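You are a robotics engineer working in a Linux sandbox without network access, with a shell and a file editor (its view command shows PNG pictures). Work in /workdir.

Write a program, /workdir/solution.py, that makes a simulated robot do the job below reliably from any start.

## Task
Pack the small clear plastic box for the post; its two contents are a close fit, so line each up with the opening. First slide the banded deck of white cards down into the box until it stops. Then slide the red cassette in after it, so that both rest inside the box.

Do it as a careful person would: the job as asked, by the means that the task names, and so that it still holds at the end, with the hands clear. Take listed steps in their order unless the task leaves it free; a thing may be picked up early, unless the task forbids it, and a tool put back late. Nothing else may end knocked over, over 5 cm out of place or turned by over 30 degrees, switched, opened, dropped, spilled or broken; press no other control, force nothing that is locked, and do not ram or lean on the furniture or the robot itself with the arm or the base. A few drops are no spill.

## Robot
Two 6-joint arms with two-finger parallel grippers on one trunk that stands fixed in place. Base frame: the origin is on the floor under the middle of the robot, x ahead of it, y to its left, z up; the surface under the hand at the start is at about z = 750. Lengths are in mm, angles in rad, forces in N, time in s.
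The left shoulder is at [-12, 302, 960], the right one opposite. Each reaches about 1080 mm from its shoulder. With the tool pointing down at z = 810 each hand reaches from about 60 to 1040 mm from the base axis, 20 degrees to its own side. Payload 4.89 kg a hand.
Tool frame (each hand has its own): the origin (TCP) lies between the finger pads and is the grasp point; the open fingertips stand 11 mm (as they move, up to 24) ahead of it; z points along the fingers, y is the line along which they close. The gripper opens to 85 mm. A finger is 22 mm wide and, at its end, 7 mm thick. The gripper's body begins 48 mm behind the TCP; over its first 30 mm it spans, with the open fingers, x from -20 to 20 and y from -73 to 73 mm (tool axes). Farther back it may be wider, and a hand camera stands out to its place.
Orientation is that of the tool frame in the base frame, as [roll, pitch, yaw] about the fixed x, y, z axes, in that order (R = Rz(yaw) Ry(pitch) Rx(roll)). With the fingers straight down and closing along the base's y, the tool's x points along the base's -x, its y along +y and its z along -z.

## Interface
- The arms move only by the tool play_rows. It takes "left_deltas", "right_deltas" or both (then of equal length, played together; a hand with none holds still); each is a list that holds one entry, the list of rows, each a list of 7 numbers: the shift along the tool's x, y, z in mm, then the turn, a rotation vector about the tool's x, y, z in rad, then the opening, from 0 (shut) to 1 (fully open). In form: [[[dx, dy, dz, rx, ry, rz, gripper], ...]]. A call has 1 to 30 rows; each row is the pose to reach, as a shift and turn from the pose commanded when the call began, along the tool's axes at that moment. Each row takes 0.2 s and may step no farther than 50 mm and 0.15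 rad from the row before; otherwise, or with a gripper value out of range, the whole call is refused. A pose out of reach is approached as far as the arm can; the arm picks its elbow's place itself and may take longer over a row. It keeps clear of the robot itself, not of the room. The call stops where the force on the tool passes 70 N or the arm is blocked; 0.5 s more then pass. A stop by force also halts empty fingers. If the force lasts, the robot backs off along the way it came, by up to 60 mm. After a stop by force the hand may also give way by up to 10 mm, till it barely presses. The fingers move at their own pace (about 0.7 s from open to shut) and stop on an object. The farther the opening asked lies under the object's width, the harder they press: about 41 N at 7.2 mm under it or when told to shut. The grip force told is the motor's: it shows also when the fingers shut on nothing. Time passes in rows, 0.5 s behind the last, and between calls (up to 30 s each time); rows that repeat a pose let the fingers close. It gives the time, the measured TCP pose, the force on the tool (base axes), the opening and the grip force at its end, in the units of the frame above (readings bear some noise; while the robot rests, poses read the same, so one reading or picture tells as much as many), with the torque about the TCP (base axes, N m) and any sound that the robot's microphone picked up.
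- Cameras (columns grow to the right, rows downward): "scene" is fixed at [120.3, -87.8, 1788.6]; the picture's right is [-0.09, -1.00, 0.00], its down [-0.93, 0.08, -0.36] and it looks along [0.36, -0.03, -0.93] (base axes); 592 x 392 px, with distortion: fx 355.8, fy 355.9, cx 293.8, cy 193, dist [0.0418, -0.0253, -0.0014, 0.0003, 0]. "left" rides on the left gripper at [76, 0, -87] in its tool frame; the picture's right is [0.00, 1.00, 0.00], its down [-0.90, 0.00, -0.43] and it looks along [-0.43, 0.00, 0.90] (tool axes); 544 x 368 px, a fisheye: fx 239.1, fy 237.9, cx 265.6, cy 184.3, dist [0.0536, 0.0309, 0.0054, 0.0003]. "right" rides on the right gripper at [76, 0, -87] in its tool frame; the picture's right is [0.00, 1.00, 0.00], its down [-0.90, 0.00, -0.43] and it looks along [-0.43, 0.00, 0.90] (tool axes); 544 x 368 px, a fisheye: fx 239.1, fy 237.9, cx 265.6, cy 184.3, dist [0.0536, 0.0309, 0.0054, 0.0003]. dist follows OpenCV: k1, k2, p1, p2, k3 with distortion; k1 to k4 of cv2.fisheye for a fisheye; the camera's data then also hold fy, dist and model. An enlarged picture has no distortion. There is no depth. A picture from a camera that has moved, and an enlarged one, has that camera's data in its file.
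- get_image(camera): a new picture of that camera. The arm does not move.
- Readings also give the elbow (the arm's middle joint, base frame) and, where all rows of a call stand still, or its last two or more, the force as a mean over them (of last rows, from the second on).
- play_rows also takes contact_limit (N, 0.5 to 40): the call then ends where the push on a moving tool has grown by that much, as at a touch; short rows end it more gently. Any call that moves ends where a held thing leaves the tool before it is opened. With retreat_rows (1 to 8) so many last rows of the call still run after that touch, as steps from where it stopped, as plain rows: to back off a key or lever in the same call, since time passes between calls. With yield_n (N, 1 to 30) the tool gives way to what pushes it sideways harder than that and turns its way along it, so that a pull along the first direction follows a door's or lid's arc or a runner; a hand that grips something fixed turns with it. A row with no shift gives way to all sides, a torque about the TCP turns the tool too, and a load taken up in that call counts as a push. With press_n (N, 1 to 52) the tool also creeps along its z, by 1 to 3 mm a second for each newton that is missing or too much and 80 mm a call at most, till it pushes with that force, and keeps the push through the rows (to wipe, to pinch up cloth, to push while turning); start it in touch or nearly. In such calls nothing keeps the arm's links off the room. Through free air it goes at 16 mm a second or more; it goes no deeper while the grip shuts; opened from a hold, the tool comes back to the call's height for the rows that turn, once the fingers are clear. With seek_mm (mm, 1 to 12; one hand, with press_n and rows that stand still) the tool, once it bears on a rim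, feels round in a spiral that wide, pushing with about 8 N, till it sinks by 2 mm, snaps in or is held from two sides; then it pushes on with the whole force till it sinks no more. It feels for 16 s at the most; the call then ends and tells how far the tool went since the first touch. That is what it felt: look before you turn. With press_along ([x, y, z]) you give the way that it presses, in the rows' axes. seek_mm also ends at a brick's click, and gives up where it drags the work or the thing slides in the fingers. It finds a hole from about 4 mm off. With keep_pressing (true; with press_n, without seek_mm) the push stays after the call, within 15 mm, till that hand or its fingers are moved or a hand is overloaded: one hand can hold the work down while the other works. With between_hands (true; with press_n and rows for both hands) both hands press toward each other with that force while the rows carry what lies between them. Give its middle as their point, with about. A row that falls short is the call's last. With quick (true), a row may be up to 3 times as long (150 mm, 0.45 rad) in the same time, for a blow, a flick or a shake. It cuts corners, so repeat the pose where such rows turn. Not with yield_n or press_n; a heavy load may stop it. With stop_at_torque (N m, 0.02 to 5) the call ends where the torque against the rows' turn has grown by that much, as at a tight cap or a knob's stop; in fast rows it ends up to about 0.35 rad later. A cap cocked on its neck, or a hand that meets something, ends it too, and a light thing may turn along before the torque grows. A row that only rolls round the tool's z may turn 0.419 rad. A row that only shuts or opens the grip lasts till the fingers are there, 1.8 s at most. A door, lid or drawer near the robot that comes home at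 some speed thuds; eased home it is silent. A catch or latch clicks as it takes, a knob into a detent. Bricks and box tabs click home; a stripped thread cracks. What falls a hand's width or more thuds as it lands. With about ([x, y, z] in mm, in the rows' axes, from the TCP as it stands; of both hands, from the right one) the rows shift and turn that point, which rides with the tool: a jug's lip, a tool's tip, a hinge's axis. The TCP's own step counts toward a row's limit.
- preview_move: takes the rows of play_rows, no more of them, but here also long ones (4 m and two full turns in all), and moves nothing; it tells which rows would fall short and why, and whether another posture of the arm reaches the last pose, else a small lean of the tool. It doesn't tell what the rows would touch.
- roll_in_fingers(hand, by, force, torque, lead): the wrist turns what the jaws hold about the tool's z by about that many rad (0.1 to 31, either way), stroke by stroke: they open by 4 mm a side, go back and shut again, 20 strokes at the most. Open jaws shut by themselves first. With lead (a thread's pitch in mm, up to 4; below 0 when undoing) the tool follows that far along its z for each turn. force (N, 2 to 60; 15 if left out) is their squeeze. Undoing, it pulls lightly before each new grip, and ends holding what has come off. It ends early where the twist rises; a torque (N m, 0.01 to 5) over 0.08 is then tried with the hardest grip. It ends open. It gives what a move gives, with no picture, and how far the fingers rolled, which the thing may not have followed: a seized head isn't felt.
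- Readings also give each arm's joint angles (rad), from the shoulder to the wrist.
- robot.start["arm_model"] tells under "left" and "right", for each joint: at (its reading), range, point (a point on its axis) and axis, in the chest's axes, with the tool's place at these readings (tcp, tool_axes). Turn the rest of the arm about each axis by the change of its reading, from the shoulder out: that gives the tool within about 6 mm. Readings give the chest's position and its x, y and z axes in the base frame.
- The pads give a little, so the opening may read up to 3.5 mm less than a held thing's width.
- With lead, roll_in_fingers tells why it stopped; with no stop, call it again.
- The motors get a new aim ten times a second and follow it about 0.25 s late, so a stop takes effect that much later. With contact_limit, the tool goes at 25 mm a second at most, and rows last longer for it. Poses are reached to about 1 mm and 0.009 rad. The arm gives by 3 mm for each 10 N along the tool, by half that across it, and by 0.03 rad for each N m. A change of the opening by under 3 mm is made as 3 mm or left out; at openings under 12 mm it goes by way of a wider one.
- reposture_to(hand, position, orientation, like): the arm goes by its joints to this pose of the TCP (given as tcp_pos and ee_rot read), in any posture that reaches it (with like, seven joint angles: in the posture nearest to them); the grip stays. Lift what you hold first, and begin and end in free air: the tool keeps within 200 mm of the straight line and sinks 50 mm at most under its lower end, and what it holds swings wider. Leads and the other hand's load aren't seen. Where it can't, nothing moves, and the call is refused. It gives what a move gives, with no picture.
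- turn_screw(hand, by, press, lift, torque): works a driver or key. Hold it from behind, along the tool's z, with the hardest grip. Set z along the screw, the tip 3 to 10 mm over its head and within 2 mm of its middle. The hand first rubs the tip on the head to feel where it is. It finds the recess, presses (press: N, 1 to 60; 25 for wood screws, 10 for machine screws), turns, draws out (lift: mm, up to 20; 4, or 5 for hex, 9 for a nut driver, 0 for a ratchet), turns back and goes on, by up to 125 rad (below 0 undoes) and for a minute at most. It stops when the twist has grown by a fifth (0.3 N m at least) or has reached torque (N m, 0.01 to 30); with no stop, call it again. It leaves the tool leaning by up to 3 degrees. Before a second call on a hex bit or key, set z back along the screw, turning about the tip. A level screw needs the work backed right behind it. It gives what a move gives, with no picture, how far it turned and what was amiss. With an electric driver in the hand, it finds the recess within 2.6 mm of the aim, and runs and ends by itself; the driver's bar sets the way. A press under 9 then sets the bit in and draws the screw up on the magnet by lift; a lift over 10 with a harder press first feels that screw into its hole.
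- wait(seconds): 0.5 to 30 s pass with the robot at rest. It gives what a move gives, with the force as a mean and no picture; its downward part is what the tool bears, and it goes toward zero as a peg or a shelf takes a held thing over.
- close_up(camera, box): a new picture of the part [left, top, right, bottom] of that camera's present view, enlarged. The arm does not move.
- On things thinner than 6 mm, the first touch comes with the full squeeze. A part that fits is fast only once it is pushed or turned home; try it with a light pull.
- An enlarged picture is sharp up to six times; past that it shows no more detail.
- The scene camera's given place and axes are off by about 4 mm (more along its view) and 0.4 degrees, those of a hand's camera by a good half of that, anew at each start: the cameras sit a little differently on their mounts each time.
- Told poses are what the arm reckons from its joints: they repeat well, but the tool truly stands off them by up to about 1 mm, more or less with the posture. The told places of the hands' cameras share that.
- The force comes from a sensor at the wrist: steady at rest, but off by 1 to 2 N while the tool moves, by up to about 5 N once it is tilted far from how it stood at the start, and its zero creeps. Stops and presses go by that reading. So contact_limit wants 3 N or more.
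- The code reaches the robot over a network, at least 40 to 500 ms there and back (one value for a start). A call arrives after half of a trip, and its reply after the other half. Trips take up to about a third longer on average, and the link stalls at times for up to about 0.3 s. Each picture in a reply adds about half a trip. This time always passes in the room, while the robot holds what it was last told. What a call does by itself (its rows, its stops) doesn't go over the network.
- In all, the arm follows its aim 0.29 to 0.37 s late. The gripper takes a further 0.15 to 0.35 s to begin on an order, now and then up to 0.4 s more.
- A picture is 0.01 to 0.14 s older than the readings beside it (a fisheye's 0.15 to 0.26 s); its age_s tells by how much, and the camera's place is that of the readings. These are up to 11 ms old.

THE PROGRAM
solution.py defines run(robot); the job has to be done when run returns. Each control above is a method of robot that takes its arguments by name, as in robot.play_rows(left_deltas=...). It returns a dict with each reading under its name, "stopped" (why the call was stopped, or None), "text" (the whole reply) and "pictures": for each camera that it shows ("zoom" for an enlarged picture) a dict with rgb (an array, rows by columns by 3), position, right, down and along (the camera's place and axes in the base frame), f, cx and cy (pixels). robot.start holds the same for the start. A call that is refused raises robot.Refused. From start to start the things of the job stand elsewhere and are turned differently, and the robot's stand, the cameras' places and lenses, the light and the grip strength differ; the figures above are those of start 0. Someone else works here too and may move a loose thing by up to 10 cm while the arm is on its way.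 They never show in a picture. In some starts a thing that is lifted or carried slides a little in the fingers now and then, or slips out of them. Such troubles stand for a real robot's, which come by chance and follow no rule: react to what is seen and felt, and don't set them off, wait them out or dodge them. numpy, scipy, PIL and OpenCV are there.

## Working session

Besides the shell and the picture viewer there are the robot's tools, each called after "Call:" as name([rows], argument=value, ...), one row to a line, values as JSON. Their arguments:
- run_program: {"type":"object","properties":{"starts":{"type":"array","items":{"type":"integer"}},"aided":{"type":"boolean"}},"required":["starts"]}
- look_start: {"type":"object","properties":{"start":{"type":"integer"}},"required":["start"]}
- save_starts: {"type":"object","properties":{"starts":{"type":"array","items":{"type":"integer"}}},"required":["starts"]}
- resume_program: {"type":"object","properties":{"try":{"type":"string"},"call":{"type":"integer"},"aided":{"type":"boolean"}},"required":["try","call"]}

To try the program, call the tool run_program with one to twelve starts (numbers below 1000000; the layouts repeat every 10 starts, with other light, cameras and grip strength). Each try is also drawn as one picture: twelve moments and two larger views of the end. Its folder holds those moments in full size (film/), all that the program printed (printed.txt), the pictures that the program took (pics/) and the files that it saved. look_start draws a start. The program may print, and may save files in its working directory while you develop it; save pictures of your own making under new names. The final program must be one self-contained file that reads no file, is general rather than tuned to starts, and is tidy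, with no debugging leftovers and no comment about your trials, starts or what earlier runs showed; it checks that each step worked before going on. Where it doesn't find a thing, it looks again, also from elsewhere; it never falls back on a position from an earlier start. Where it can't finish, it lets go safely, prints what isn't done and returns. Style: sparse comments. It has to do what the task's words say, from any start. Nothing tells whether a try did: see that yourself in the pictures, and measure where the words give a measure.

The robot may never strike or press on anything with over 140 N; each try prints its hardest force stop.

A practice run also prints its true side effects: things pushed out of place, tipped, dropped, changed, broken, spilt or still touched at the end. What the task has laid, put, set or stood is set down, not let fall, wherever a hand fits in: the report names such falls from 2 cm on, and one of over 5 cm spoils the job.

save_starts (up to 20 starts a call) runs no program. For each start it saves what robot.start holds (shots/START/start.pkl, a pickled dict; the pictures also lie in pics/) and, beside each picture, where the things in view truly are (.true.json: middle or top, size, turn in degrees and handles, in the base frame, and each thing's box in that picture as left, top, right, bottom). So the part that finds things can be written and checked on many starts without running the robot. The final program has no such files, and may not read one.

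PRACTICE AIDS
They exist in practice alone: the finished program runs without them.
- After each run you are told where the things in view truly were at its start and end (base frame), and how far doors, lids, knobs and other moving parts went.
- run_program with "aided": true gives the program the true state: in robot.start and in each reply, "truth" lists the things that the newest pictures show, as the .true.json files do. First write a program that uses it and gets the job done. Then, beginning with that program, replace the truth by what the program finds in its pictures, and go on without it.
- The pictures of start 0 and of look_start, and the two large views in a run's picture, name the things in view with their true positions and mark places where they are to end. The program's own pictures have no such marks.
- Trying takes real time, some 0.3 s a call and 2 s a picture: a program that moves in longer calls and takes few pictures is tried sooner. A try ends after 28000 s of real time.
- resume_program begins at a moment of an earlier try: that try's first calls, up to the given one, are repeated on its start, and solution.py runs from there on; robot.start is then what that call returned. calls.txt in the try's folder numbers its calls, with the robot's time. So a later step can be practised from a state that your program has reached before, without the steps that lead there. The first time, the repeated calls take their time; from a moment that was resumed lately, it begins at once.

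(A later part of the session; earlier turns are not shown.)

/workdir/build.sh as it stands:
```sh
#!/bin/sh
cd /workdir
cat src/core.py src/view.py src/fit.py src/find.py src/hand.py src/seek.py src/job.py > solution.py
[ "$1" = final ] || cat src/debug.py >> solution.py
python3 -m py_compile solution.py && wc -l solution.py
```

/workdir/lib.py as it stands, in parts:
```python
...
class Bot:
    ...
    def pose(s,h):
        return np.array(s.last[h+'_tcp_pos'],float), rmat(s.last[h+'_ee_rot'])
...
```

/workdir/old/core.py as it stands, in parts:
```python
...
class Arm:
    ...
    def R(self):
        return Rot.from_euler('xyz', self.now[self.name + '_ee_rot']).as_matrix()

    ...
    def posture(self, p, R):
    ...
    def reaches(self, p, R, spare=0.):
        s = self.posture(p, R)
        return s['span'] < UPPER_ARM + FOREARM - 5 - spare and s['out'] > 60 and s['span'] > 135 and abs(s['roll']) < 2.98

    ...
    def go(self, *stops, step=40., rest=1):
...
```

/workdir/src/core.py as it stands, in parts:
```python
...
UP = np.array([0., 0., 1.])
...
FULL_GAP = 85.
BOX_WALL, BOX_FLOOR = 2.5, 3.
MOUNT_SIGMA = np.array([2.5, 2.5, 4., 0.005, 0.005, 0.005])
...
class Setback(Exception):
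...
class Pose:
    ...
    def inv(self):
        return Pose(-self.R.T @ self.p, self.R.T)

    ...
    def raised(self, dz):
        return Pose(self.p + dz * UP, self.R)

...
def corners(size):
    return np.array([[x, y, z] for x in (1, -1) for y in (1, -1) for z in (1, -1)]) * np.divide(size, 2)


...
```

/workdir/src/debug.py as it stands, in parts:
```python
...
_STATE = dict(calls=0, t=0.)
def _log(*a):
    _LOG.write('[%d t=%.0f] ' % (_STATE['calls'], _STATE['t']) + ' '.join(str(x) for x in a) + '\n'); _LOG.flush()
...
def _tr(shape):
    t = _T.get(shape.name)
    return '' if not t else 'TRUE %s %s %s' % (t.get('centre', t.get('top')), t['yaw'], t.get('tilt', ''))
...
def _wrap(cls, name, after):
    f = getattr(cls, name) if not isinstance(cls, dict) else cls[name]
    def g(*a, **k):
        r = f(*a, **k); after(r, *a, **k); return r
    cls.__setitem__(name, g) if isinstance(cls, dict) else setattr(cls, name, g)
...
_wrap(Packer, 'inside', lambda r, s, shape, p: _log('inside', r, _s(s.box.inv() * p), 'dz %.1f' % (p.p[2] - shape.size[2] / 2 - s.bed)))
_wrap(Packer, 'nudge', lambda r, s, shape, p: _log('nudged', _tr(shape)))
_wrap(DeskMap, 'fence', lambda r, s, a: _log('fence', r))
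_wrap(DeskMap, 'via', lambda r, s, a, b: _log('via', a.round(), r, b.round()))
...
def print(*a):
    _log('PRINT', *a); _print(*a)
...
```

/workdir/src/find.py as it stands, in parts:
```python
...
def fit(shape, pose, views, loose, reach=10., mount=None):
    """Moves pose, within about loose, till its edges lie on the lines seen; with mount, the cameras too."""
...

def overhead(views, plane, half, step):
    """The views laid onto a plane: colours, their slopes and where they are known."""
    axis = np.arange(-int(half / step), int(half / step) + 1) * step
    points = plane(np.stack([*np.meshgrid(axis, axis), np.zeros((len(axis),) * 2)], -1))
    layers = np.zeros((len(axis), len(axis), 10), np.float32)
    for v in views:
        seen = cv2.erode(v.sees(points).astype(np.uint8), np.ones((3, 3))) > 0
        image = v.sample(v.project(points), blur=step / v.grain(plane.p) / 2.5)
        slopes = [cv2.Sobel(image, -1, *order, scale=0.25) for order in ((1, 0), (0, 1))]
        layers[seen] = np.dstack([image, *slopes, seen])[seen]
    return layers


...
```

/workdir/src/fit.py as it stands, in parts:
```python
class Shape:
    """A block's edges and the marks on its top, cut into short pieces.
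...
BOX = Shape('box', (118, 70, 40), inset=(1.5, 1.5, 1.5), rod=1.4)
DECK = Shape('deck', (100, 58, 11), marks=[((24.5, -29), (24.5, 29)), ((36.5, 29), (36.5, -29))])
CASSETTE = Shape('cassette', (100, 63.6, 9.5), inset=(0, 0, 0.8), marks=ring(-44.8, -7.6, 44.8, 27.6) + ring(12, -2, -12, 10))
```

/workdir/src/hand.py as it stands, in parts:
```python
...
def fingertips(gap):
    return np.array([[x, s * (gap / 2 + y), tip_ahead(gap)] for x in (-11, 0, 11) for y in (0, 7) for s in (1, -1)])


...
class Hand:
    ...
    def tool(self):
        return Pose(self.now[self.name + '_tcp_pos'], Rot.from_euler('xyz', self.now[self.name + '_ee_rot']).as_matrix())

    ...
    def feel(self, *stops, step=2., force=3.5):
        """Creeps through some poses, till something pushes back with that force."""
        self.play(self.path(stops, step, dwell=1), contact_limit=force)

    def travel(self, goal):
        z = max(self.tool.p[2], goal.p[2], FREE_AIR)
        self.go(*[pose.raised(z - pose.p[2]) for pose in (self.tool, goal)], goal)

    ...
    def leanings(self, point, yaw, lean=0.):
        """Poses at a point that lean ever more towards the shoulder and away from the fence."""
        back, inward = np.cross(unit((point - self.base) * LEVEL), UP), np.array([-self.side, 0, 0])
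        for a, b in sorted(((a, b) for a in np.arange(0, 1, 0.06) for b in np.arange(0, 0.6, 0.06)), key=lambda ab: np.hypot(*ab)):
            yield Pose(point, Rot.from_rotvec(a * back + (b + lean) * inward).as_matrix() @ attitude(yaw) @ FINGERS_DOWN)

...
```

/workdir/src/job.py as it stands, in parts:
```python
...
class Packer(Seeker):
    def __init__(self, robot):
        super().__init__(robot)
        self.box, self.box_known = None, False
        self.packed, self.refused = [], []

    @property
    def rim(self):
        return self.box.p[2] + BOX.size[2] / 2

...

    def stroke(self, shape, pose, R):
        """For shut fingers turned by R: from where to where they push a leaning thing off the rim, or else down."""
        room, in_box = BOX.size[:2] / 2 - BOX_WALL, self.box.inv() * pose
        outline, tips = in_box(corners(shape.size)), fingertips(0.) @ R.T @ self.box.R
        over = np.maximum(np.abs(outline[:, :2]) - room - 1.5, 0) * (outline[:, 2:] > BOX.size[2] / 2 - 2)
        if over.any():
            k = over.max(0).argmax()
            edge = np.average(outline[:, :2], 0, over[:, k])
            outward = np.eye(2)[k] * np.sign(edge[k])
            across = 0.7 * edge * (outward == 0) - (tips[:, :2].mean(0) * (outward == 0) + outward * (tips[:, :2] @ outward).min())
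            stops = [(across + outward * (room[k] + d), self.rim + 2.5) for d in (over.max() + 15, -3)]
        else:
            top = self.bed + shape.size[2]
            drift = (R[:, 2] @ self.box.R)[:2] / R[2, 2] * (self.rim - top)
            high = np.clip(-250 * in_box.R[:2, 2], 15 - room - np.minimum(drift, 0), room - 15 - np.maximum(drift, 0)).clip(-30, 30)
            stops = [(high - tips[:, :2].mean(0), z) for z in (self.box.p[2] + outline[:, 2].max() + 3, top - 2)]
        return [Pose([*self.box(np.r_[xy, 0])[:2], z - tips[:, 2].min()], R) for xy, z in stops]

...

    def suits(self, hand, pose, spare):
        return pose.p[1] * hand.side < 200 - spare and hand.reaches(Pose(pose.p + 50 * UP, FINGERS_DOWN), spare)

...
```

```bash
cd /workdir && python3 - <<'E'
def sub(f,a,b,n=1):
    s=open(f).read(); assert s.count(a)>=1,(f,a); open(f,'w').write(s.replace(a,b,n))
s=open('src/job.py').read()
a=s.index('    def stroke(self'); b=s.index('    def suits(self')
s=s[:a]+'''    def shove(self, outline, over, R):
        """Where shut fingers, turned by R, start and end to push what hangs over a wall off the rim."""
        k, tips = over.max(0).argmax(), fingertips(0.) @ R.T @ self.box.R
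        edge = np.average(outline, 0, over[:, k])
        outward, beside = np.eye(3)[k] * np.sign(edge[k]), np.eye(3)[1 - k]
        middle = beside * (0.7 * edge - tips.mean(0)) + UP * (BOX.size[2] / 2 + 2.5 - tips.min(0))
        return [Pose(self.box(middle + outward * (ROOM[k] + d - (tips @ outward).min())), R) for d in (over.max() + 15, -3)]

    def tamp(self, shape, pose, R):
        """Where shut fingers, turned by R, start and end to press a wedged thing down by its high side."""
        top, tips = self.bed + shape.size[2], fingertips(0.) @ R.T
        drift = (R[:, 2] @ self.box.R)[:2] / R[2, 2] * (self.rim - top)
        high = np.clip(-250 * (pose.R[:, 2] @ self.box.R)[:2], 16 - ROOM - np.minimum(drift, 0), ROOM - 16 - np.maximum(drift, 0))
        x, y, _ = self.box(np.r_[high.clip(-30, 30), 0]) - tips.mean(0)
        return [Pose([x, y, z - tips[:, 2].min()], R) for z in (pose(corners(shape.size))[:, 2].max() + 3, top - 2)]

    def nudge(self, shape, pose):
        """Helps down a thing that leans in the box. If it is unclear what holds it up, shoving and tamping take turns."""
        hand, underside = self.hand, self.box.inv()(pose(corners(shape.size)[1::2]))
        self.nudges += 1
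        over = np.abs(underside[:, :2]) - ROOM + (1.5 if self.nudges % 2 else -2.5)
        over = np.maximum(over, 0) * (underside[:, 2:] > BOX.size[2] / 2 - 2.5)
        aims = [aim for k in range(4) for aim in hand.leanings(self.box.p, self.box.yaw + k * np.pi / 2)]
        for aim in sorted(aims, key=lambda aim: aim.tilt + 0.02 * abs(hand.posture(aim)[2])):
            start, end = self.shove(underside, over, aim.R) if over.any() else self.tamp(shape, pose, aim.R)
            if hand.reaches(start, 4) and hand.reaches(end, 4):
                hand.opening = 0.
                hand.travel(start.raised(25))
                hand.feel(start, step=4.)
                hand.feel(end, step=1.5, force=3.5 if over.any() else 20.)
                return hand.go(hand.tool.raised(50), step=15.)
        raise Setback(f'the fingers cannot get at the {shape.name}')

'''+s[b:]
open('src/job.py','w').write(s)
sub('src/job.py',"        self.packed, self.refused = [], []\n","        self.packed, self.refused, self.nudges = [], [], 0\n")
sub('src/core.py',"BOX_WALL, BOX_FLOOR = 2.5, 3.","BOX_WALL, BOX_FLOOR = 2.5, 3.")
sub('src/find.py',"\n\n\ndef overhead","\n\n\ndef overhead")
sub('src/fit.py',"DECK = Shape(","ROOM = BOX.size[:2] / 2 - BOX_WALL\nDECK = Shape(")
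sub('src/debug.py',"_wrap(DeskMap, 'fence'","_wrap(Packer, 'tamp', lambda r, *a: _STATE.update(kind='tamp'))\n_wrap(Packer, 'shove', lambda r, *a: _STATE.update(kind='shove'))\n_wrap(DeskMap, 'fence'")
sub('src/debug.py',"_log('nudged', _tr(shape))","_log('nudged', _STATE['kind'])")
E
grep -n "BOX_WALL" src/*; ./build.sh
```

```text
src/core.py:17:BOX_WALL, BOX_FLOOR = 2.5, 3.
src/fit.py:92:ROOM = BOX.size[:2] / 2 - BOX_WALL
1082 solution.py
```

Call:
run_program(starts=[65,75,85,95], aided=true)

```text
start 65: the program ran to its end; ended at 170 s after 74 calls; force stops 0; side effects: none; picture: runs/015_start65/film.png
truly, at the start (base frame, mm): banded card deck middle [783.0, 128.0, 755.0], turned 2.0 degrees; clear card box top [1062.0, -358.0, 784.0], turned -110.0 degrees; cassette middle [619.0, -390.0, 755.0], turned -66.0 degrees; mug middle [895.0, -380.0, 803.0], turned 110.0 degrees
truly, at the end (base frame, mm): banded card deck middle [1060.0, -357.0, 791.0], turned -111.0 degrees; clear card box top [1061.0, -358.0, 784.0], turned -112.0 degrees; cassette middle [1063.0, -353.0, 801.0], turned 68.0 degrees
truly, parts that move: laptop lid turns from 0 (shut) to 110 (open) degrees: -0 at the start, -0 to -0 on the way, -0 at the end; notebook cover turns from 0 (shut) to 178 (open) degrees: -0 at the start, -0 to -0 on the way, -0 at the end; fifth octave c key turns from 0 (shut) to 3 (open) degrees: -0 at the start, -0 to -0 on the way, -0 at the end; fourth octave a sharp key turns from 0 (shut) to 3 (open) degrees: -0 at the start, -0 to -0 on the way, -0 at the end; fourth octave b key turns from 0 (shut) to 3 (open) degrees: -0 at the start, -0 to -0 on the way, -0 at the end; fourth octave a key turns from 0 (shut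) to 3 (open) degrees: -0 at the start, -0 to -0 on the way, -0 at the end; fourth octave g sharp key turns from 0 (shut) to 3 (open) degrees: -0 at the start, -0 to -0 on the way, -0 at the end; fourth octave g key turns from 0 (shut) to 3 (open) degrees: -0 at the start, -0 to -0 on the way, -0 at the end
the deck is in the box
the cassette is in the box

start 75: the program ran to its end; ended at 470 s after 177 calls; force stops 0; side effects: none; picture: runs/015_start75/film.png
truly, at the start (base frame, mm): banded card deck middle [783.0, 128.0, 755.0], turned 2.0 degrees; clear card box top [1062.0, -358.0, 784.0], turned -110.0 degrees; cassette middle [619.0, -390.0, 755.0], turned -66.0 degrees; third octave g key middle [925.0, 108.0, 799.0], turned to -0.0 degrees (shut 0.0, open 3.0); third octave a key middle [925.0, 82.0, 799.0], turned to -0.0 degrees (shut 0.0, open 3.0); third octave f key middle [923.0, 133.0, 799.0], turned to -0.0 degrees (shut 0.0, open 3.0); third octave b key middle [924.0, 57.0, 799.0], turned to -0.0 degrees (shut 0.0, open 3.0); third octave e key middle [924.0, 153.0, 799.0], turned to -0.0 degrees (shut 0.0, open 3.0); fourth octave c key middle [926.0, 37.0, 799.0], turned to -0.0 degrees (shut 0.0, open 3.0); third octave d key middle [924.0, 179.0, 799.0], turned to -0.0 degrees (shut 0.0, open 3.0); fourth octave d key middle [928.0, 11.0, 799.0], turned to -0.0 degrees (shut 0.0, open 3.0); third octave c key middle [923.0, 205.0, 799.0], turned to -0.0 degrees (shut 0.0, open 3.0); fourth octave e key middle [927.0, -15.0, 799.0], turned to -0.0 degrees (shut 0.0, open 3.0); second octave b key middle [921.0, 224.0, 799.0], turned to -0.0 degrees (shut 0.0, open 3.0); fourth octave f key middle [926.0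, -35.0, 799.0], turned to -0.0 degrees (shut 0.0, open 3.0); third octave g sharp key middle [957.0, 96.0, 804.0], turned to -0.0 degrees (shut 0.0, open 3.0)
truly, at the end (base frame, mm): banded card deck middle [1066.0, -360.0, 791.0], turned -113.0 degrees; clear card box top [1066.0, -360.0, 784.0], turned -112.0 degrees; cassette middle [1068.0, -355.0, 805.0], turned 68.0 degrees
truly, parts that move: third octave g key turns from 0 (shut) to 3 (open) degrees: -0 at the start, -0 to -0 on the way, -0 at the end; third octave a key turns from 0 (shut) to 3 (open) degrees: -0 at the start, -0 to -0 on the way, -0 at the end; third octave f key turns from 0 (shut) to 3 (open) degrees: -0 at the start, -0 to -0 on the way, -0 at the end; third octave b key turns from 0 (shut) to 3 (open) degrees: -0 at the start, -0 to -0 on the way, -0 at the end; third octave e key turns from 0 (shut) to 3 (open) degrees: -0 at the start, -0 to -0 on the way, -0 at the end; fourth octave c key turns from 0 (shut) to 3 (open) degrees: -0 at the start, -0 to -0 on the way, -0 at the end; third octave d key turns from 0 (shut) to 3 (open) degrees: -0 at the start, -0 to -0 on the way, -0 at the end; fourth octave d key turns from 0 (shut) to 3 (open) degrees: -0 at the start, -0 to -0 on the way, -0 at the end
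the deck is in the box
not done: the cassette is not in the box

start 85: the program ran to its end; ended at 472 s after 178 calls; force stops 0; side effects: none; picture: runs/015_start85/film.png
truly, at the start (base frame, mm): banded card deck middle [783.0, 128.0, 755.0], turned 2.0 degrees; clear card box top [1062.0, -358.0, 784.0], turned -110.0 degrees; cassette middle [619.0, -390.0, 755.0], turned -66.0 degrees; third octave f key middle [923.0, 133.0, 799.0], turned to -0.0 degrees (shut 0.0, open 3.0); third octave e key middle [924.0, 153.0, 799.0], turned to -0.0 degrees (shut 0.0, open 3.0); third octave g key middle [925.0, 108.0, 799.0], turned to -0.0 degrees (shut 0.0, open 3.0); third octave d key middle [924.0, 179.0, 799.0], turned to -0.0 degrees (shut 0.0, open 3.0); third octave c key middle [923.0, 205.0, 799.0], turned to -0.0 degrees (shut 0.0, open 3.0); third octave a key middle [925.0, 82.0, 799.0], turned to -0.0 degrees (shut 0.0, open 3.0); second octave b key middle [921.0, 224.0, 799.0], turned to -0.0 degrees (shut 0.0, open 3.0); third octave b key middle [924.0, 57.0, 799.0], turned to -0.0 degrees (shut 0.0, open 3.0); second octave a key middle [922.0, 250.0, 799.0], turned to -0.0 degrees (shut 0.0, open 3.0); fourth octave c key middle [926.0, 37.0, 799.0], turned to -0.0 degrees (shut 0.0, open 3.0); second octave g key middle [921.0, 276.0, 799.0], turned to -0.0 degrees (shut 0.0, open 3.0); fourth octave d key middle [928.0, 11.0, 799.0], turned to -0.0 degrees (shut 0.0, open 3.0); third octave d sharp key middle [956.0, 165.0, 804.0], turned to -0.0 degrees (shut 0.0, open 3.0)
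truly, at the end (base frame, mm): banded card deck middle [1067.0, -358.0, 791.0], turned -112.0 degrees; clear card box top [1069.0, -360.0, 784.0], turned -111.0 degrees; cassette middle [1070.0, -358.0, 806.0], turned 69.0 degrees
truly, parts that move: third octave f key turns from 0 (shut) to 3 (open) degrees: -0 at the start, -0 to -0 on the way, -0 at the end; third octave e key turns from 0 (shut) to 3 (open) degrees: -0 at the start, -0 to -0 on the way, -0 at the end; third octave g key turns from 0 (shut) to 3 (open) degrees: -0 at the start, -0 to -0 on the way, -0 at the end; third octave d key turns from 0 (shut) to 3 (open) degrees: -0 at the start, -0 to -0 on the way, -0 at the end; third octave c key turns from 0 (shut) to 3 (open) degrees: -0 at the start, -0 to -0 on the way, -0 at the end; third octave a key turns from 0 (shut) to 3 (open) degrees: -0 at the start, -0 to -0 on the way, -0 at the end; second octave b key turns from 0 (shut) to 3 (open) degrees: -0 at the start, -0 to -0 on the way, -0 at the end; third octave b key turns from 0 (shut) to 3 (open) degrees: -0 at the start, -0 to -0 on the way, -0 at the end
the cassette slipped out of the fingers
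the deck is in the box
not done: the cassette is not in the box

start 95: the program ran to its end; ended at 409 s after 157 calls; force stops 0; side effects: none; picture: runs/015_start95/film.png
truly, at the start (base frame, mm): banded card deck middle [783.0, 128.0, 755.0], turned 2.0 degrees; clear card box top [1062.0, -358.0, 784.0], turned -110.0 degrees; cassette middle [619.0, -390.0, 755.0], turned -66.0 degrees
truly, at the end (base frame, mm): banded card deck middle [1061.0, -358.0, 791.0], turned -111.0 degrees; clear card box top [1061.0, -359.0, 784.0], turned -111.0 degrees; cassette middle [1062.0, -356.0, 801.0], turned 69.0 degrees
truly, parts that move: laptop lid turns from 0 (shut) to 110 (open) degrees: -0 at the start, -0 to -0 on the way, -0 at the end; notebook cover turns from 0 (shut) to 178 (open) degrees: -0 at the start, -0 to -0 on the way, -0 at the end; fifth octave c key turns from 0 (shut) to 3 (open) degrees: -0 at the start, -0 to -0 on the way, -0 at the end; fourth octave a sharp key turns from 0 (shut) to 3 (open) degrees: -0 at the start, -0 to -0 on the way, -0 at the end; fourth octave b key turns from 0 (shut) to 3 (open) degrees: -0 at the start, -0 to -0 on the way, -0 at the end; fourth octave a key turns from 0 (shut) to 3 (open) degrees: -0 at the start, -0 to -0 on the way, -0 at the end; fourth octave g sharp key turns from 0 (shut) to 3 (open) degrees: -0 at the start, -0 to -0 on the way, -0 at the end; fourth octave g key turns from 0 (shut) to 3 (open) degrees: -0 at the start, -0 to -0 on the way, -0 at the end
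the box was not found
the box was not found
the box was not found
the deck is in the box
the cassette is in the box
```

```bash
cd /workdir && for s in 75 85; do echo == $s; grep -v "spot\|via\|fence" runs/015_start$s/log.txt | cut -c1-200 | sed -n '/hold.*TRUE \[10[56].*/,$p' | tail -n +8 | head -48 | grep -v "^.*track" | tail -30; done; echo == 95;  cut -c1-200 runs/015_start95/log.txt | head -40
```

```text
== 75
[80 t=191] nudged tamp
[84 t=198] locate right cassette (1065.1 -351.7 806.4 | 68.8 0.3 -7.7) sup 0.63 TRUE [1064.0, -353.0, 806.0] 69.0 9
[84 t=198] inside False (5.9 -0.6 4.0 | -0.2 0.3 -7.7) dz 5.3
[86 t=209] feel None (1066.0 -363.0 846.0 | -23.3 -26.0 8.9) goal (1066.0 -363.6 846.2 | -23.0 -26.1 8.9) [-0.6, -1.7, 1.7] wrist [ 856. -483. 1015.]
[87 t=212] feel None (1066.1 -363.8 838.2 | -23.1 -26.6 9.2) goal (1066.0 -363.6 831.4 | -23.0 -26.1 8.9) [-2.3, -1.2, 10.5] wrist [ 854. -484. 1005.]
[88 t=214] nudged tamp
[92 t=221] locate right cassette (1065.9 -352.1 806.5 | 68.8 0.3 -7.3) sup 0.60 TRUE [1064.0, -353.0, 806.0] 69.0 9
[92 t=221] inside False (5.9 -0.6 4.0 | -0.2 0.3 -7.3) dz 5.3
[94 t=235] feel None (1067.1 -365.5 846.3 | -23.8 -24.9 12.4) goal (1066.8 -365.3 846.2 | -23.7 -24.8 12.2) [-0.2, -1.5, 0.8] wrist [ 854. -498. 1015.]
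[95 t=238] feel None (1067.2 -365.2 838.5 | -23.7 -24.8 12.3) goal (1066.8 -365.3 831.7 | -23.7 -24.8 12.2) [-1.4, -1.8, 10.9] wrist [ 854. -497. 1007.]
[96 t=240] nudged tamp
[100 t=246] locate right cassette (1065.7 -351.9 806.1 | 68.7 0.2 -7.9) sup 0.63 TRUE [1064.0, -353.0, 806.0] 69.0 9
[100 t=246] inside False (6.0 -0.7 3.8 | -0.2 0.2 -7.9) dz 5.1
[102 t=256] feel None (1067.2 -365.0 846.6 | -23.5 -24.7 12.1) goal (1066.6 -365.0 846.0 | -23.7 -24.8 12.2) [-0.5, -1.5, 1.2] wrist [ 855. -497. 1016.]
[103 t=260] feel None (1066.5 -364.9 838.4 | -23.6 -25.1 12.2) goal (1066.6 -365.0 831.5 | -23.7 -24.8 12.2) [-1.1, -0.5, 12.6] wrist [ 853. -496. 1007.]
[104 t=262] nudged tamp
[108 t=269] locate right cassette (1065.8 -351.8 806.1 | 68.6 0.4 -7.9) sup 0.64 TRUE [1064.0, -353.0, 805.0] 69.0 9
[108 t=269] inside False (6.0 -0.6 3.9 | -0.3 0.4 -7.9) dz 5.2
[110 t=280] feel None (1065.7 -365.3 845.6 | -23.8 -24.8 12.1) goal (1066.5 -365.6 846.3 | -23.8 -24.8 12.3) [-0.3, -1.5, 1.3] wrist [ 853. -496. 1015.]
[111 t=283] feel None (1067.2 -365.5 838.3 | -24.1 -25.0 12.8) goal (1066.5 -365.6 831.4 | -23.8 -24.8 12.3) [-3.7, -0.5, 11.9] wrist [ 853. -498. 1006.]
[112 t=285] nudged tamp
[116 t=292] locate right cassette (1065.9 -352.0 806.7 | 68.4 0.5 -6.9) sup 0.60 TRUE [1065.0, -353.0, 805.0] 68.0 9
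[116 t=292] inside False (5.9 -0.4 4.2 | -0.3 0.5 -6.9) dz 5.5
[118 t=302] feel None (1066.8 -366.0 846.2 | -23.9 -24.7 12.3) goal (1066.6 -366.3 846.4 | -24.0 -24.8 12.3) [-0.7, -2.1, 1.5] wrist [ 854. -498. 1015.]
[119 t=305] feel None (1066.7 -366.2 838.4 | -24.0 -25.0 12.4) goal (1066.6 -366.3 831.6 | -24.0 -24.8 12.3) [-1.9, -1.8, 11.7] wrist [ 853. -498. 1007.]
[120 t=306] nudged tamp
[124 t=313] locate right cassette (1066.5 -352.2 806.2 | 68.4 0.4 -7.7) sup 0.63 TRUE [1065.0, -353.0, 805.0] 68.0 9
[124 t=313] inside False (6.0 -0.6 3.8 | -0.3 0.4 -7.7) dz 5.1
[126 t=324] feel None (1067.4 -365.8 846.6 | -24.2 -25.0 12.5) goal (1067.2 -366.1 846.2 | -24.1 -24.8 12.4) [-0.4, -2.0, 1.4] wrist [ 854. -497. 1015.]
[127 t=328] feel None (1067.4 -365.7 838.2 | -23.7 -25.0 12.4) goal (1067.2 -366.1 831.6 | -24.1 -24.8 12.4) [-0.5, -1.6, 11.4] wrist [ 854. -498. 1006.]
== 85
[79 t=175] hold #79 sup 0.72 grip (-42.5 -1.2 16.5 | 0.0 -8.8 -0.7) item (1062.7 -362.5 831.3 | 69.3 -20.1 -27.2) low 796.5 TRUE [1062.0, -360.0, 831.0] 69.0 33
[85 t=184] locate right cassette (1063.6 -357.2 808.5 | 68.7 2.3 -10.2) sup 0.61 TRUE [1063.0, -356.0, 807.0] 70.0 11
[85 t=184] inside False (5.4 -0.3 6.0 | -1.3 2.3 -10.2) dz 7.2
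[87 t=206] feel None (1061.5 -379.1 851.8 | -22.5 -25.3 11.6) goal (1061.9 -378.8 851.5 | -22.5 -25.1 11.6) [-0.5, -0.1, -0.8] wrist [ 846. -509. 1020.]
[88 t=209] feel None (1062.3 -378.5 838.3 | -22.6 -25.2 11.9) goal (1061.9 -378.8 831.7 | -22.5 -25.1 11.6) [0.6, -0.5, 9.6] wrist [ 847. -509. 1007.]
[89 t=211] nudged tamp
[93 t=217] locate right cassette (1064.4 -357.6 806.8 | 69.6 0.2 -9.3) sup 0.65 TRUE [1064.0, -356.0, 806.0] 70.0 9
[93 t=217] inside False (2.4 -0.6 4.4 | -0.3 0.2 -9.3) dz 5.6
[95 t=227] feel None (1066.5 -367.1 847.8 | -23.1 -25.2 11.9) goal (1066.8 -367.2 847.5 | -22.8 -25.0 11.8) [-1.0, 0.4, 0.4] wrist [ 853. -498. 1016.]
[96 t=230] feel None (1067.1 -367.1 838.4 | -22.5 -25.1 11.8) goal (1066.8 -367.2 831.6 | -22.8 -25.0 11.8) [-3.0, -0.2, 9.9] wrist [ 854. -499. 1007.]
[97 t=232] nudged tamp
[101 t=238] locate right cassette (1065.1 -357.9 806.6 | 69.3 0.8 -9.1) sup 0.66 TRUE [1064.0, -356.0, 806.0] 70.0 9
[101 t=238] inside False (2.5 -0.7 4.2 | -0.5 0.8 -9.1) dz 5.4
[103 t=248] feel None (1066.1 -369.7 848.2 | -23.0 -25.1 11.6) goal (1066.4 -370.0 847.7 | -22.9 -25.0 11.8) [-1.2, 0.5, 0.4] wrist [ 853. -500. 1017.]
[104 t=251] feel None (1066.6 -370.0 838.4 | -22.9 -25.3 12.1) goal (1066.4 -370.0 831.6 | -22.9 -25.0 11.8) [-3.1, 1.0, 10.6] wrist [ 852. -501. 1006.]
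[105 t=253] nudged tamp
[109 t=259] locate right cassette (1065.5 -358.1 807.4 | 69.1 0.9 -8.8) sup 0.64 TRUE [1065.0, -357.0, 806.0] 70.0 9
[109 t=259] inside False (2.4 -0.5 4.7 | -0.5 0.9 -8.8) dz 6.0
[111 t=269] feel None (1067.2 -370.4 849.1 | -23.1 -25.0 11.9) goal (1067.0 -370.5 848.4 | -23.0 -25.0 11.9) [-0.2, 0.6, 0.9] wrist [ 853. -501. 1018.]
[112 t=272] feel None (1067.4 -370.6 838.5 | -23.1 -25.4 12.0) goal (1067.0 -370.5 831.9 | -23.0 -25.0 11.9) [-1.8, 0.4, 11.3] wrist [ 852. -501. 1006.]
[113 t=274] nudged tamp
[117 t=280] locate right cassette (1066.0 -358.1 807.0 | 69.2 0.4 -8.9) sup 0.65 TRUE [1065.0, -357.0, 806.0] 70.0 9
[117 t=280] inside False (2.4 -0.6 4.3 | -0.3 0.4 -8.9) dz 5.6
[119 t=290] feel None (1068.1 -368.4 847.4 | -22.9 -25.0 11.8) goal (1068.0 -368.5 847.7 | -23.2 -25.0 11.9) [-0.2, 0.1, -0.2] wrist [ 855. -499. 1016.]
[120 t=293] feel None (1068.2 -368.6 838.4 | -23.0 -25.1 12.1) goal (1068.0 -368.5 831.9 | -23.2 -25.0 11.9) [-0.4, 0.2, 7.6] wrist [ 854. -500. 1007.]
[121 t=294] nudged tamp
[125 t=300] locate right cassette (1066.4 -358.6 806.7 | 69.1 0.3 -9.1) sup 0.64 TRUE [1066.0, -357.0, 806.0] 69.0 9
[125 t=300] inside False (2.4 -0.7 4.1 | -0.3 0.3 -9.1) dz 5.4
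[127 t=310] feel None (1068.3 -367.5 848.3 | -22.8 -25.2 11.7) goal (1068.4 -368.6 847.4 | -23.3 -25.0 12.0) [-1.0, -0.8, 0.7] wrist [ 855. -498. 1017.]
[128 t=314] feel None (1068.6 -368.6 838.1 | -23.5 -25.0 12.1) goal (1068.4 -368.6 831.8 | -23.3 -25.0 12.0) [-0.7, -0.8, 9.5] wrist [ 855. -500. 1007.]
== 95
[7 t=7]   spot box #3,4,5,6 1 780 0.51(1062.1 -357.5 787.1 | 70.5 0.0 0.0) 0.51(1062.4 -357.9 786.2 | 70.5 0.0 0.0)
[8 t=7]   spot box #8 1 110 0.69(1060.2 -354.7 793.7 | 70.2 0.0 0.0) 0.47(1064.4 -359.9 782.8 | 69.6 0.0 0.0)
[8 t=7]   spot deck #3,4,5,6 1 780 0.92(780.2 130.4 743.3 | 2.1 0.0 0.0) 0.44(866.5 129.2 754.9 | -178.8 0.0 0.0)
[9 t=7]   spot deck #9 1 110 0.95(779.8 130.4 743.2 | 2.0 0.0 0.0) 0.95(779.8 130.4 743.2 | 2.0 0.0 0.0)
[9 t=7]   spot cassette #3,4,5,6 1 780 0.78(616.9 -390.9 742.0 | -65.7 0.0 0.0) 0.78(616.9 -390.8 742.3 | -65.8 0.0 0.0)
[10 t=7]   spot cassette #10 1 110 0.81(615.6 -392.7 737.7 | -65.6 0.0 0.0) 0.81(615.6 -392.7 737.7 | -65.7 0.0 0.0)
[10 t=7] fence (np.float64(587.0), np.float64(564.0))
[14 t=36]   spot box #12,14 1 150 0.43(1066.0 -364.5 789.0 | 70.1 0.0 0.0) 0.37(1064.8 -362.4 798.1 | 69.8 0.0 0.0)
[14 t=36]   spot box #12,14 9 150 0.43(1066.0 -364.5 788.9 | 70.1 0.0 0.0) 0.40(1063.1 -358.8 796.4 | 70.1 0.0 0.0)
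[14 t=36]   spot box #12,14 0 150 
[20 t=46]   spot box #16,17,18,19 1 780 0.50(1062.3 -357.7 786.5 | 70.5 0.0 0.0) 0.50(1062.1 -357.3 787.5 | 70.5 0.0 0.0)
[21 t=46]   spot box #21 1 110 0.69(1060.1 -354.6 793.8 | 70.2 0.0 0.0) 0.52(1065.0 -361.2 778.6 | 69.2 0.0 0.0)
[25 t=64]   spot box #23,25 1 150 0.43(1067.2 -362.1 789.0 | 70.1 0.0 0.0) 0.41(1066.0 -364.7 789.7 | 70.2 0.0 0.0)
[25 t=64]   spot box #23,25 9 150 0.44(1065.9 -360.0 798.3 | 69.5 0.0 0.0) 0.43(1067.2 -362.1 789.0 | 70.2 0.0 0.0)
[25 t=64]   spot box #23,25 0 150 
[25 t=64] PRINT the box was not found
[31 t=75]   spot box #27,28,29,30 1 780 0.51(1062.2 -357.5 787.0 | 70.5 0.0 0.0) 0.51(1062.3 -357.8 786.2 | 70.4 0.0 0.0)
[32 t=75]   spot box #32 1 110 0.69(1060.2 -354.7 793.6 | 70.2 0.0 0.0) 0.52(1064.9 -361.1 778.5 | 69.1 0.0 0.0)
[32 t=75]   spot deck #27,28,29,30 1 780 0.91(780.2 130.4 743.3 | 2.1 0.0 0.0) 0.47(866.4 130.1 754.7 | 180.0 0.0 0.0)
[33 t=75]   spot deck #33 1 110 0.95(779.8 130.4 743.2 | 2.0 0.0 0.0) 0.95(779.8 130.4 743.2 | 2.0 0.0 0.0)
[33 t=75]   spot cassette #27,28,29,30 1 780 0.79(616.9 -390.9 742.2 | -65.7 0.0 0.0) 0.78(617.0 -390.8 742.4 | -65.8 0.0 0.0)
[34 t=75]   spot cassette #34 1 110 0.81(615.6 -392.6 737.8 | -65.6 0.0 0.0) 0.81(615.7 -392.6 738.0 | -65.7 0.0 0.0)
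[34 t=75] fence (np.float64(587.0), np.float64(564.0))
[38 t=103]   spot box #36,38 1 150 0.44(1066.1 -364.7 790.1 | 70.1 0.0 0.0) 0.44(1066.1 -364.7 790.1 | 70.0 0.0 0.0)
[38 t=103]   spot box #36,38 9 150 0.44(1066.1 -364.7 790.0 | 70.0 0.0 0.0) 0.43(1066.1 -364.7 790.0 | 70.0 0.0 0.0)
[38 t=103]   spot box #36,38 0 150 
[44 t=114]   spot box #40,41,42,43 1 780 0.51(1062.2 -357.6 786.8 | 70.5 0.0 0.0) 0.51(1062.4 -357.9 786.2 | 70.4 0.0 0.0)
[45 t=114]   spot box #45 1 110 0.69(1060.2 -354.7 793.6 | 70.2 0.0 0.0) 0.38(1054.2 -375.7 789.2 | 70.2 0.0 0.0)
[49 t=132]   spot box #47,49 1 150 0.42(1067.3 -362.1 788.9 | 70.1 0.0 0.0) 0.41(1066.2 -364.6 789.4 | 70.2 0.0 0.0)
[49 t=132]   spot box #47,49 9 150 0.41(1066.2 -364.7 789.4 | 70.2 0.0 0.0) 0.41(1063.3 -358.9 796.8 | 70.0 0.0 0.0)
[49 t=132]   spot box #47,49 0 150 
[49 t=132] PRINT the box was not found
[55 t=142]   spot box #51,52,53,54 1 780 0.51(1062.1 -357.3 787.5 | 70.5 0.0 0.0) 0.50(1062.3 -357.8 786.4 | 70.5 0.0 0.0)
[56 t=142]   spot box #56 1 110 0.69(1060.1 -354.7 793.7 | 70.2 0.0 0.0) 0.45(1061.4 -353.7 798.8 | 69.4 0.0 0.0)
[56 t=142]   spot deck #51,52,53,54 1 780 0.92(780.2 130.4 743.5 | 2.1 0.0 0.0) 0.47(866.4 130.2 754.6 | 179.9 0.0 0.0)
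[57 t=142]   spot deck #57 1 110 0.95(779.8 130.4 743.2 | 2.0 0.0 0.0) 0.95(779.8 130.4 743.2 | 2.0 0.0 0.0)
[57 t=142]   spot cassette #51,52,53,54 1 780 0.79(616.9 -390.9 742.1 | -65.7 0.0 0.0) 0.79(617.0 -390.8 742.4 | -65.8 0.0 0.0)
[58 t=142]   spot cassette #58 1 110 0.81(615.6 -392.6 737.8 | -65.7 0.0 0.0) 0.81(615.6 -392.6 737.8 | -65.6 0.0 0.0)
[58 t=142] fence (np.float64(587.0), np.float64(564.0))
[62 t=170]   spot box #60,62 1 150 0.42(1066.3 -364.6 789.2 | 70.1 0.0 0.0) 0.42(1066.2 -364.6 789.2 | 70.1 0.0 0.0)
```

```bash
cd /workdir && cat > solution.py <<'E'
import numpy as np, cv2
from scipy.spatial.transform import Rotation as Rot
def run(robot):
    r = robot.start
    def show(r):
        print(r['stopped'], r['right_tcp_pos'], r['right_force'], [(t['name'][:6], t.get('centre', t.get('top')), t['yaw'], t.get('tilt'), t.get('foot_top_z')) for t in r.get('truth') or [] if 'deck' in t['name'] or 'cass' in t['name'] or 'box' in t['name']])
    show(r)
    robot.close_up(camera='right', box=[150, 120, 400, 340])
    for k in range(7):
        R = Rot.from_euler('xyz', r['right_ee_rot']).as_matrix()
        d = R.T @ [0, 0, -1.]
        r = robot.play_rows(right_deltas=[[[*(d * min(i + 1, 4)).tolist(), 0, 0, 0, 0] for i in range(6)]])
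        show(r)
        if r['stopped']: break
    robot.close_up(camera='right', box=[150, 120, 400, 340])
E
```

```text
(no output)
```

Call:
resume_program(try="015_start75", call=87, aided=true)

```text
start 75: the program ran to its end; ended at 228 s after 9 calls; force stops 0; side effects: cassette is still touched; picture: runs/016_start75/film.png
truly, at the start (base frame, mm): banded card deck middle [783.0, 128.0, 755.0], turned 2.0 degrees; clear card box top [1062.0, -358.0, 784.0], turned -110.0 degrees; cassette middle [619.0, -390.0, 755.0], turned -66.0 degrees; third octave g key middle [925.0, 108.0, 799.0], turned to -0.0 degrees (shut 0.0, open 3.0); third octave a key middle [925.0, 82.0, 799.0], turned to -0.0 degrees (shut 0.0, open 3.0); third octave f key middle [923.0, 133.0, 799.0], turned to -0.0 degrees (shut 0.0, open 3.0); third octave b key middle [924.0, 57.0, 799.0], turned to -0.0 degrees (shut 0.0, open 3.0); third octave e key middle [924.0, 153.0, 799.0], turned to -0.0 degrees (shut 0.0, open 3.0); fourth octave c key middle [926.0, 37.0, 799.0], turned to -0.0 degrees (shut 0.0, open 3.0); third octave d key middle [924.0, 179.0, 799.0], turned to -0.0 degrees (shut 0.0, open 3.0); fourth octave d key middle [928.0, 11.0, 799.0], turned to -0.0 degrees (shut 0.0, open 3.0); third octave c key middle [923.0, 205.0, 799.0], turned to -0.0 degrees (shut 0.0, open 3.0); fourth octave e key middle [927.0, -15.0, 799.0], turned to -0.0 degrees (shut 0.0, open 3.0); second octave b key middle [921.0, 224.0, 799.0], turned to -0.0 degrees (shut 0.0, open 3.0); fourth octave f key middle [926.0, -35.0, 799.0], turned to -0.0 degrees (shut 0.0, open 3.0); third octave g sharp key middle [957.0, 96.0, 804.0], turned to -0.0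 degrees (shut 0.0, open 3.0)
truly, at the end (base frame, mm): banded card deck middle [1065.0, -358.0, 790.0], turned -112.0 degrees; clear card box top [1065.0, -359.0, 784.0], turned -111.0 degrees; cassette middle [1067.0, -353.0, 800.0], turned 69.0 degrees; clear card box middle [1065.0, -359.0, 801.0], turned -111.0 degrees; laptop lid middle [1130.0, -347.0, 779.0], turned to -0.0 degrees (shut 0.0, open 110.0); laptop middle [1130.0, -347.0, 773.0], turned -83.0 degrees; notebook cover middle [1131.0, -280.0, 769.0], turned to -0.0 degrees (shut 0.0, open 178.0); spiral notebook middle [1134.0, -279.0, 759.0], turned -80.0 degrees; mug middle [895.0, -380.0, 803.0], turned 110.0 degrees; coaster middle [895.0, -380.0, 753.0], turned -90.0 degrees; booklet middle [1150.0, -541.0, 864.0], turned -90.0 degrees; booklet middle [1150.0, -541.0, 873.0], turned -89.0 degrees; booklet middle [1154.0, -541.0, 869.0], turned -92.0 degrees; small parcel middle [1140.0, -553.0, 806.0], turned -90.0 degrees; booklet middle [1160.0, -541.0, 878.0], turned -91.0 degrees; set list sheet middle [1174.0, -537.0, 885.0], its own corners [[1066.0, -490.0, 884.0], [1072.0, -595.0, 885.0], [1282.0, -584.0, 884.0], [1276.0, -479.0, 885.0]], 100% lying open
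truly, parts that move: third octave g key turns from 0 (shut) to 3 (open) degrees: -0 at the start, -0 to -0 on the way, -0 at the end; third octave a key turns from 0 (shut) to 3 (open) degrees: -0 at the start, -0 to -0 on the way, -0 at the end; third octave f key turns from 0 (shut) to 3 (open) degrees: -0 at the start, -0 to -0 on the way, -0 at the end; third octave b key turns from 0 (shut) to 3 (open) degrees: -0 at the start, -0 to -0 on the way, -0 at the end; third octave e key turns from 0 (shut) to 3 (open) degrees: -0 at the start, -0 to -0 on the way, -0 at the end; fourth octave c key turns from 0 (shut) to 3 (open) degrees: -0 at the start, -0 to -0 on the way, -0 at the end; third octave d key turns from 0 (shut) to 3 (open) degrees: -0 at the start, -0 to -0 on the way, -0 at the end; fourth octave d key turns from 0 (shut) to 3 (open) degrees: -0 at the start, -0 to -0 on the way, -0 at the end
None [1066.0, -363.8, 838.4] [-2.3, -1.2, 10.5] [('banded', [1062.0, -358.0, 791.0], -112.0, 0, [785.0, 796.0]), ('clear ', [1062.0, -358.0, 784.0], -111.0, None, None), ('casset', [1064.0, -353.0, 805.0], 69.0, 9, [796.0, 815.0]), ('clear ', [1062.0, -359.0, 801.0], -111.0, 0, [781.0, 821.0])]
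None [1066.4, -363.9, 838.1] [-4.1, -1.3, 16.2] [('banded', [1063.0, -358.0, 791.0], -112.0, 0, [785.0, 796.0]), ('clear ', [1063.0, -359.0, 784.0], -111.0, None, None), ('casset', [1065.0, -353.0, 805.0], 69.0, 9, [796.0, 815.0]), ('clear ', [1063.0, -359.0, 801.0], -111.0, 0, [781.0, 821.0])]
None [1066.7, -364.0, 836.8] [-0.4, -1.5, 17.9] [('banded', [1063.0, -358.0, 790.0], -112.0, 0, [785.0, 796.0]), ('clear ', [1063.0, -359.0, 784.0], -111.0, None, None), ('casset', [1065.0, -353.0, 804.0], 69.0, 7, [796.0, 813.0]), ('clear ', [1063.0, -359.0, 801.0], -111.0, 0, [781.0, 821.0])]
None [1066.5, -364.0, 831.9] [-1.9, -1.0, 19.5] [('banded', [1064.0, -358.0, 790.0], -112.0, 0, [785.0, 796.0]), ('clear ', [1064.0, -359.0, 784.0], -111.0, None, None), ('casset', [1066.0, -353.0, 800.0], 69.0, 0, [796.0, 805.0]), ('clear ', [1064.0, -359.0, 801.0], -111.0, 0, [781.0, 821.0])]
None [1066.5, -364.0, 831.7] [0.0, -2.1, 22.4] [('banded', [1064.0, -358.0, 790.0], -112.0, 0, [785.0, 796.0]), ('clear ', [1064.0, -359.0, 784.0], -111.0, None, None), ('casset', [1066.0, -353.0, 800.0], 69.0, 0, [795.0, 805.0]), ('clear ', [1064.0, -359.0, 801.0], -111.0, 0, [781.0, 821.0])]
None [1066.6, -364.0, 831.5] [-0.1, -1.9, 27.5] [('banded', [1064.0, -358.0, 790.0], -112.0, 0, [784.0, 796.0]), ('clear ', [1064.0, -359.0, 784.0], -111.0, None, None), ('casset', [1066.0, -353.0, 800.0], 69.0, 0, [795.0, 805.0]), ('clear ', [1064.0, -359.0, 801.0], -111.0, 0, [781.0, 821.0])]
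None [1067.0, -364.2, 831.6] [-2.7, -2.0, 34.0] [('banded', [1065.0, -358.0, 790.0], -112.0, 0, [784.0, 796.0]), ('clear ', [1064.0, -359.0, 784.0], -111.0, None, None), ('casset', [1067.0, -353.0, 800.0], 69.0, 0, [795.0, 805.0]), ('clear ', [1064.0, -359.0, 801.0], -111.0, 0, [781.0, 821.0])]
None [1067.2, -364.2, 831.5] [-1.0, -1.8, 38.7] [('banded', [1065.0, -358.0, 790.0], -112.0, 0, [784.0, 796.0]), ('clear ', [1065.0, -359.0, 784.0], -111.0, None, None), ('casset', [1067.0, -353.0, 800.0], 69.0, 0, [795.0, 805.0]), ('clear ', [1065.0, -359.0, 801.0], -111.0, 0, [781.0, 821.0])]
```

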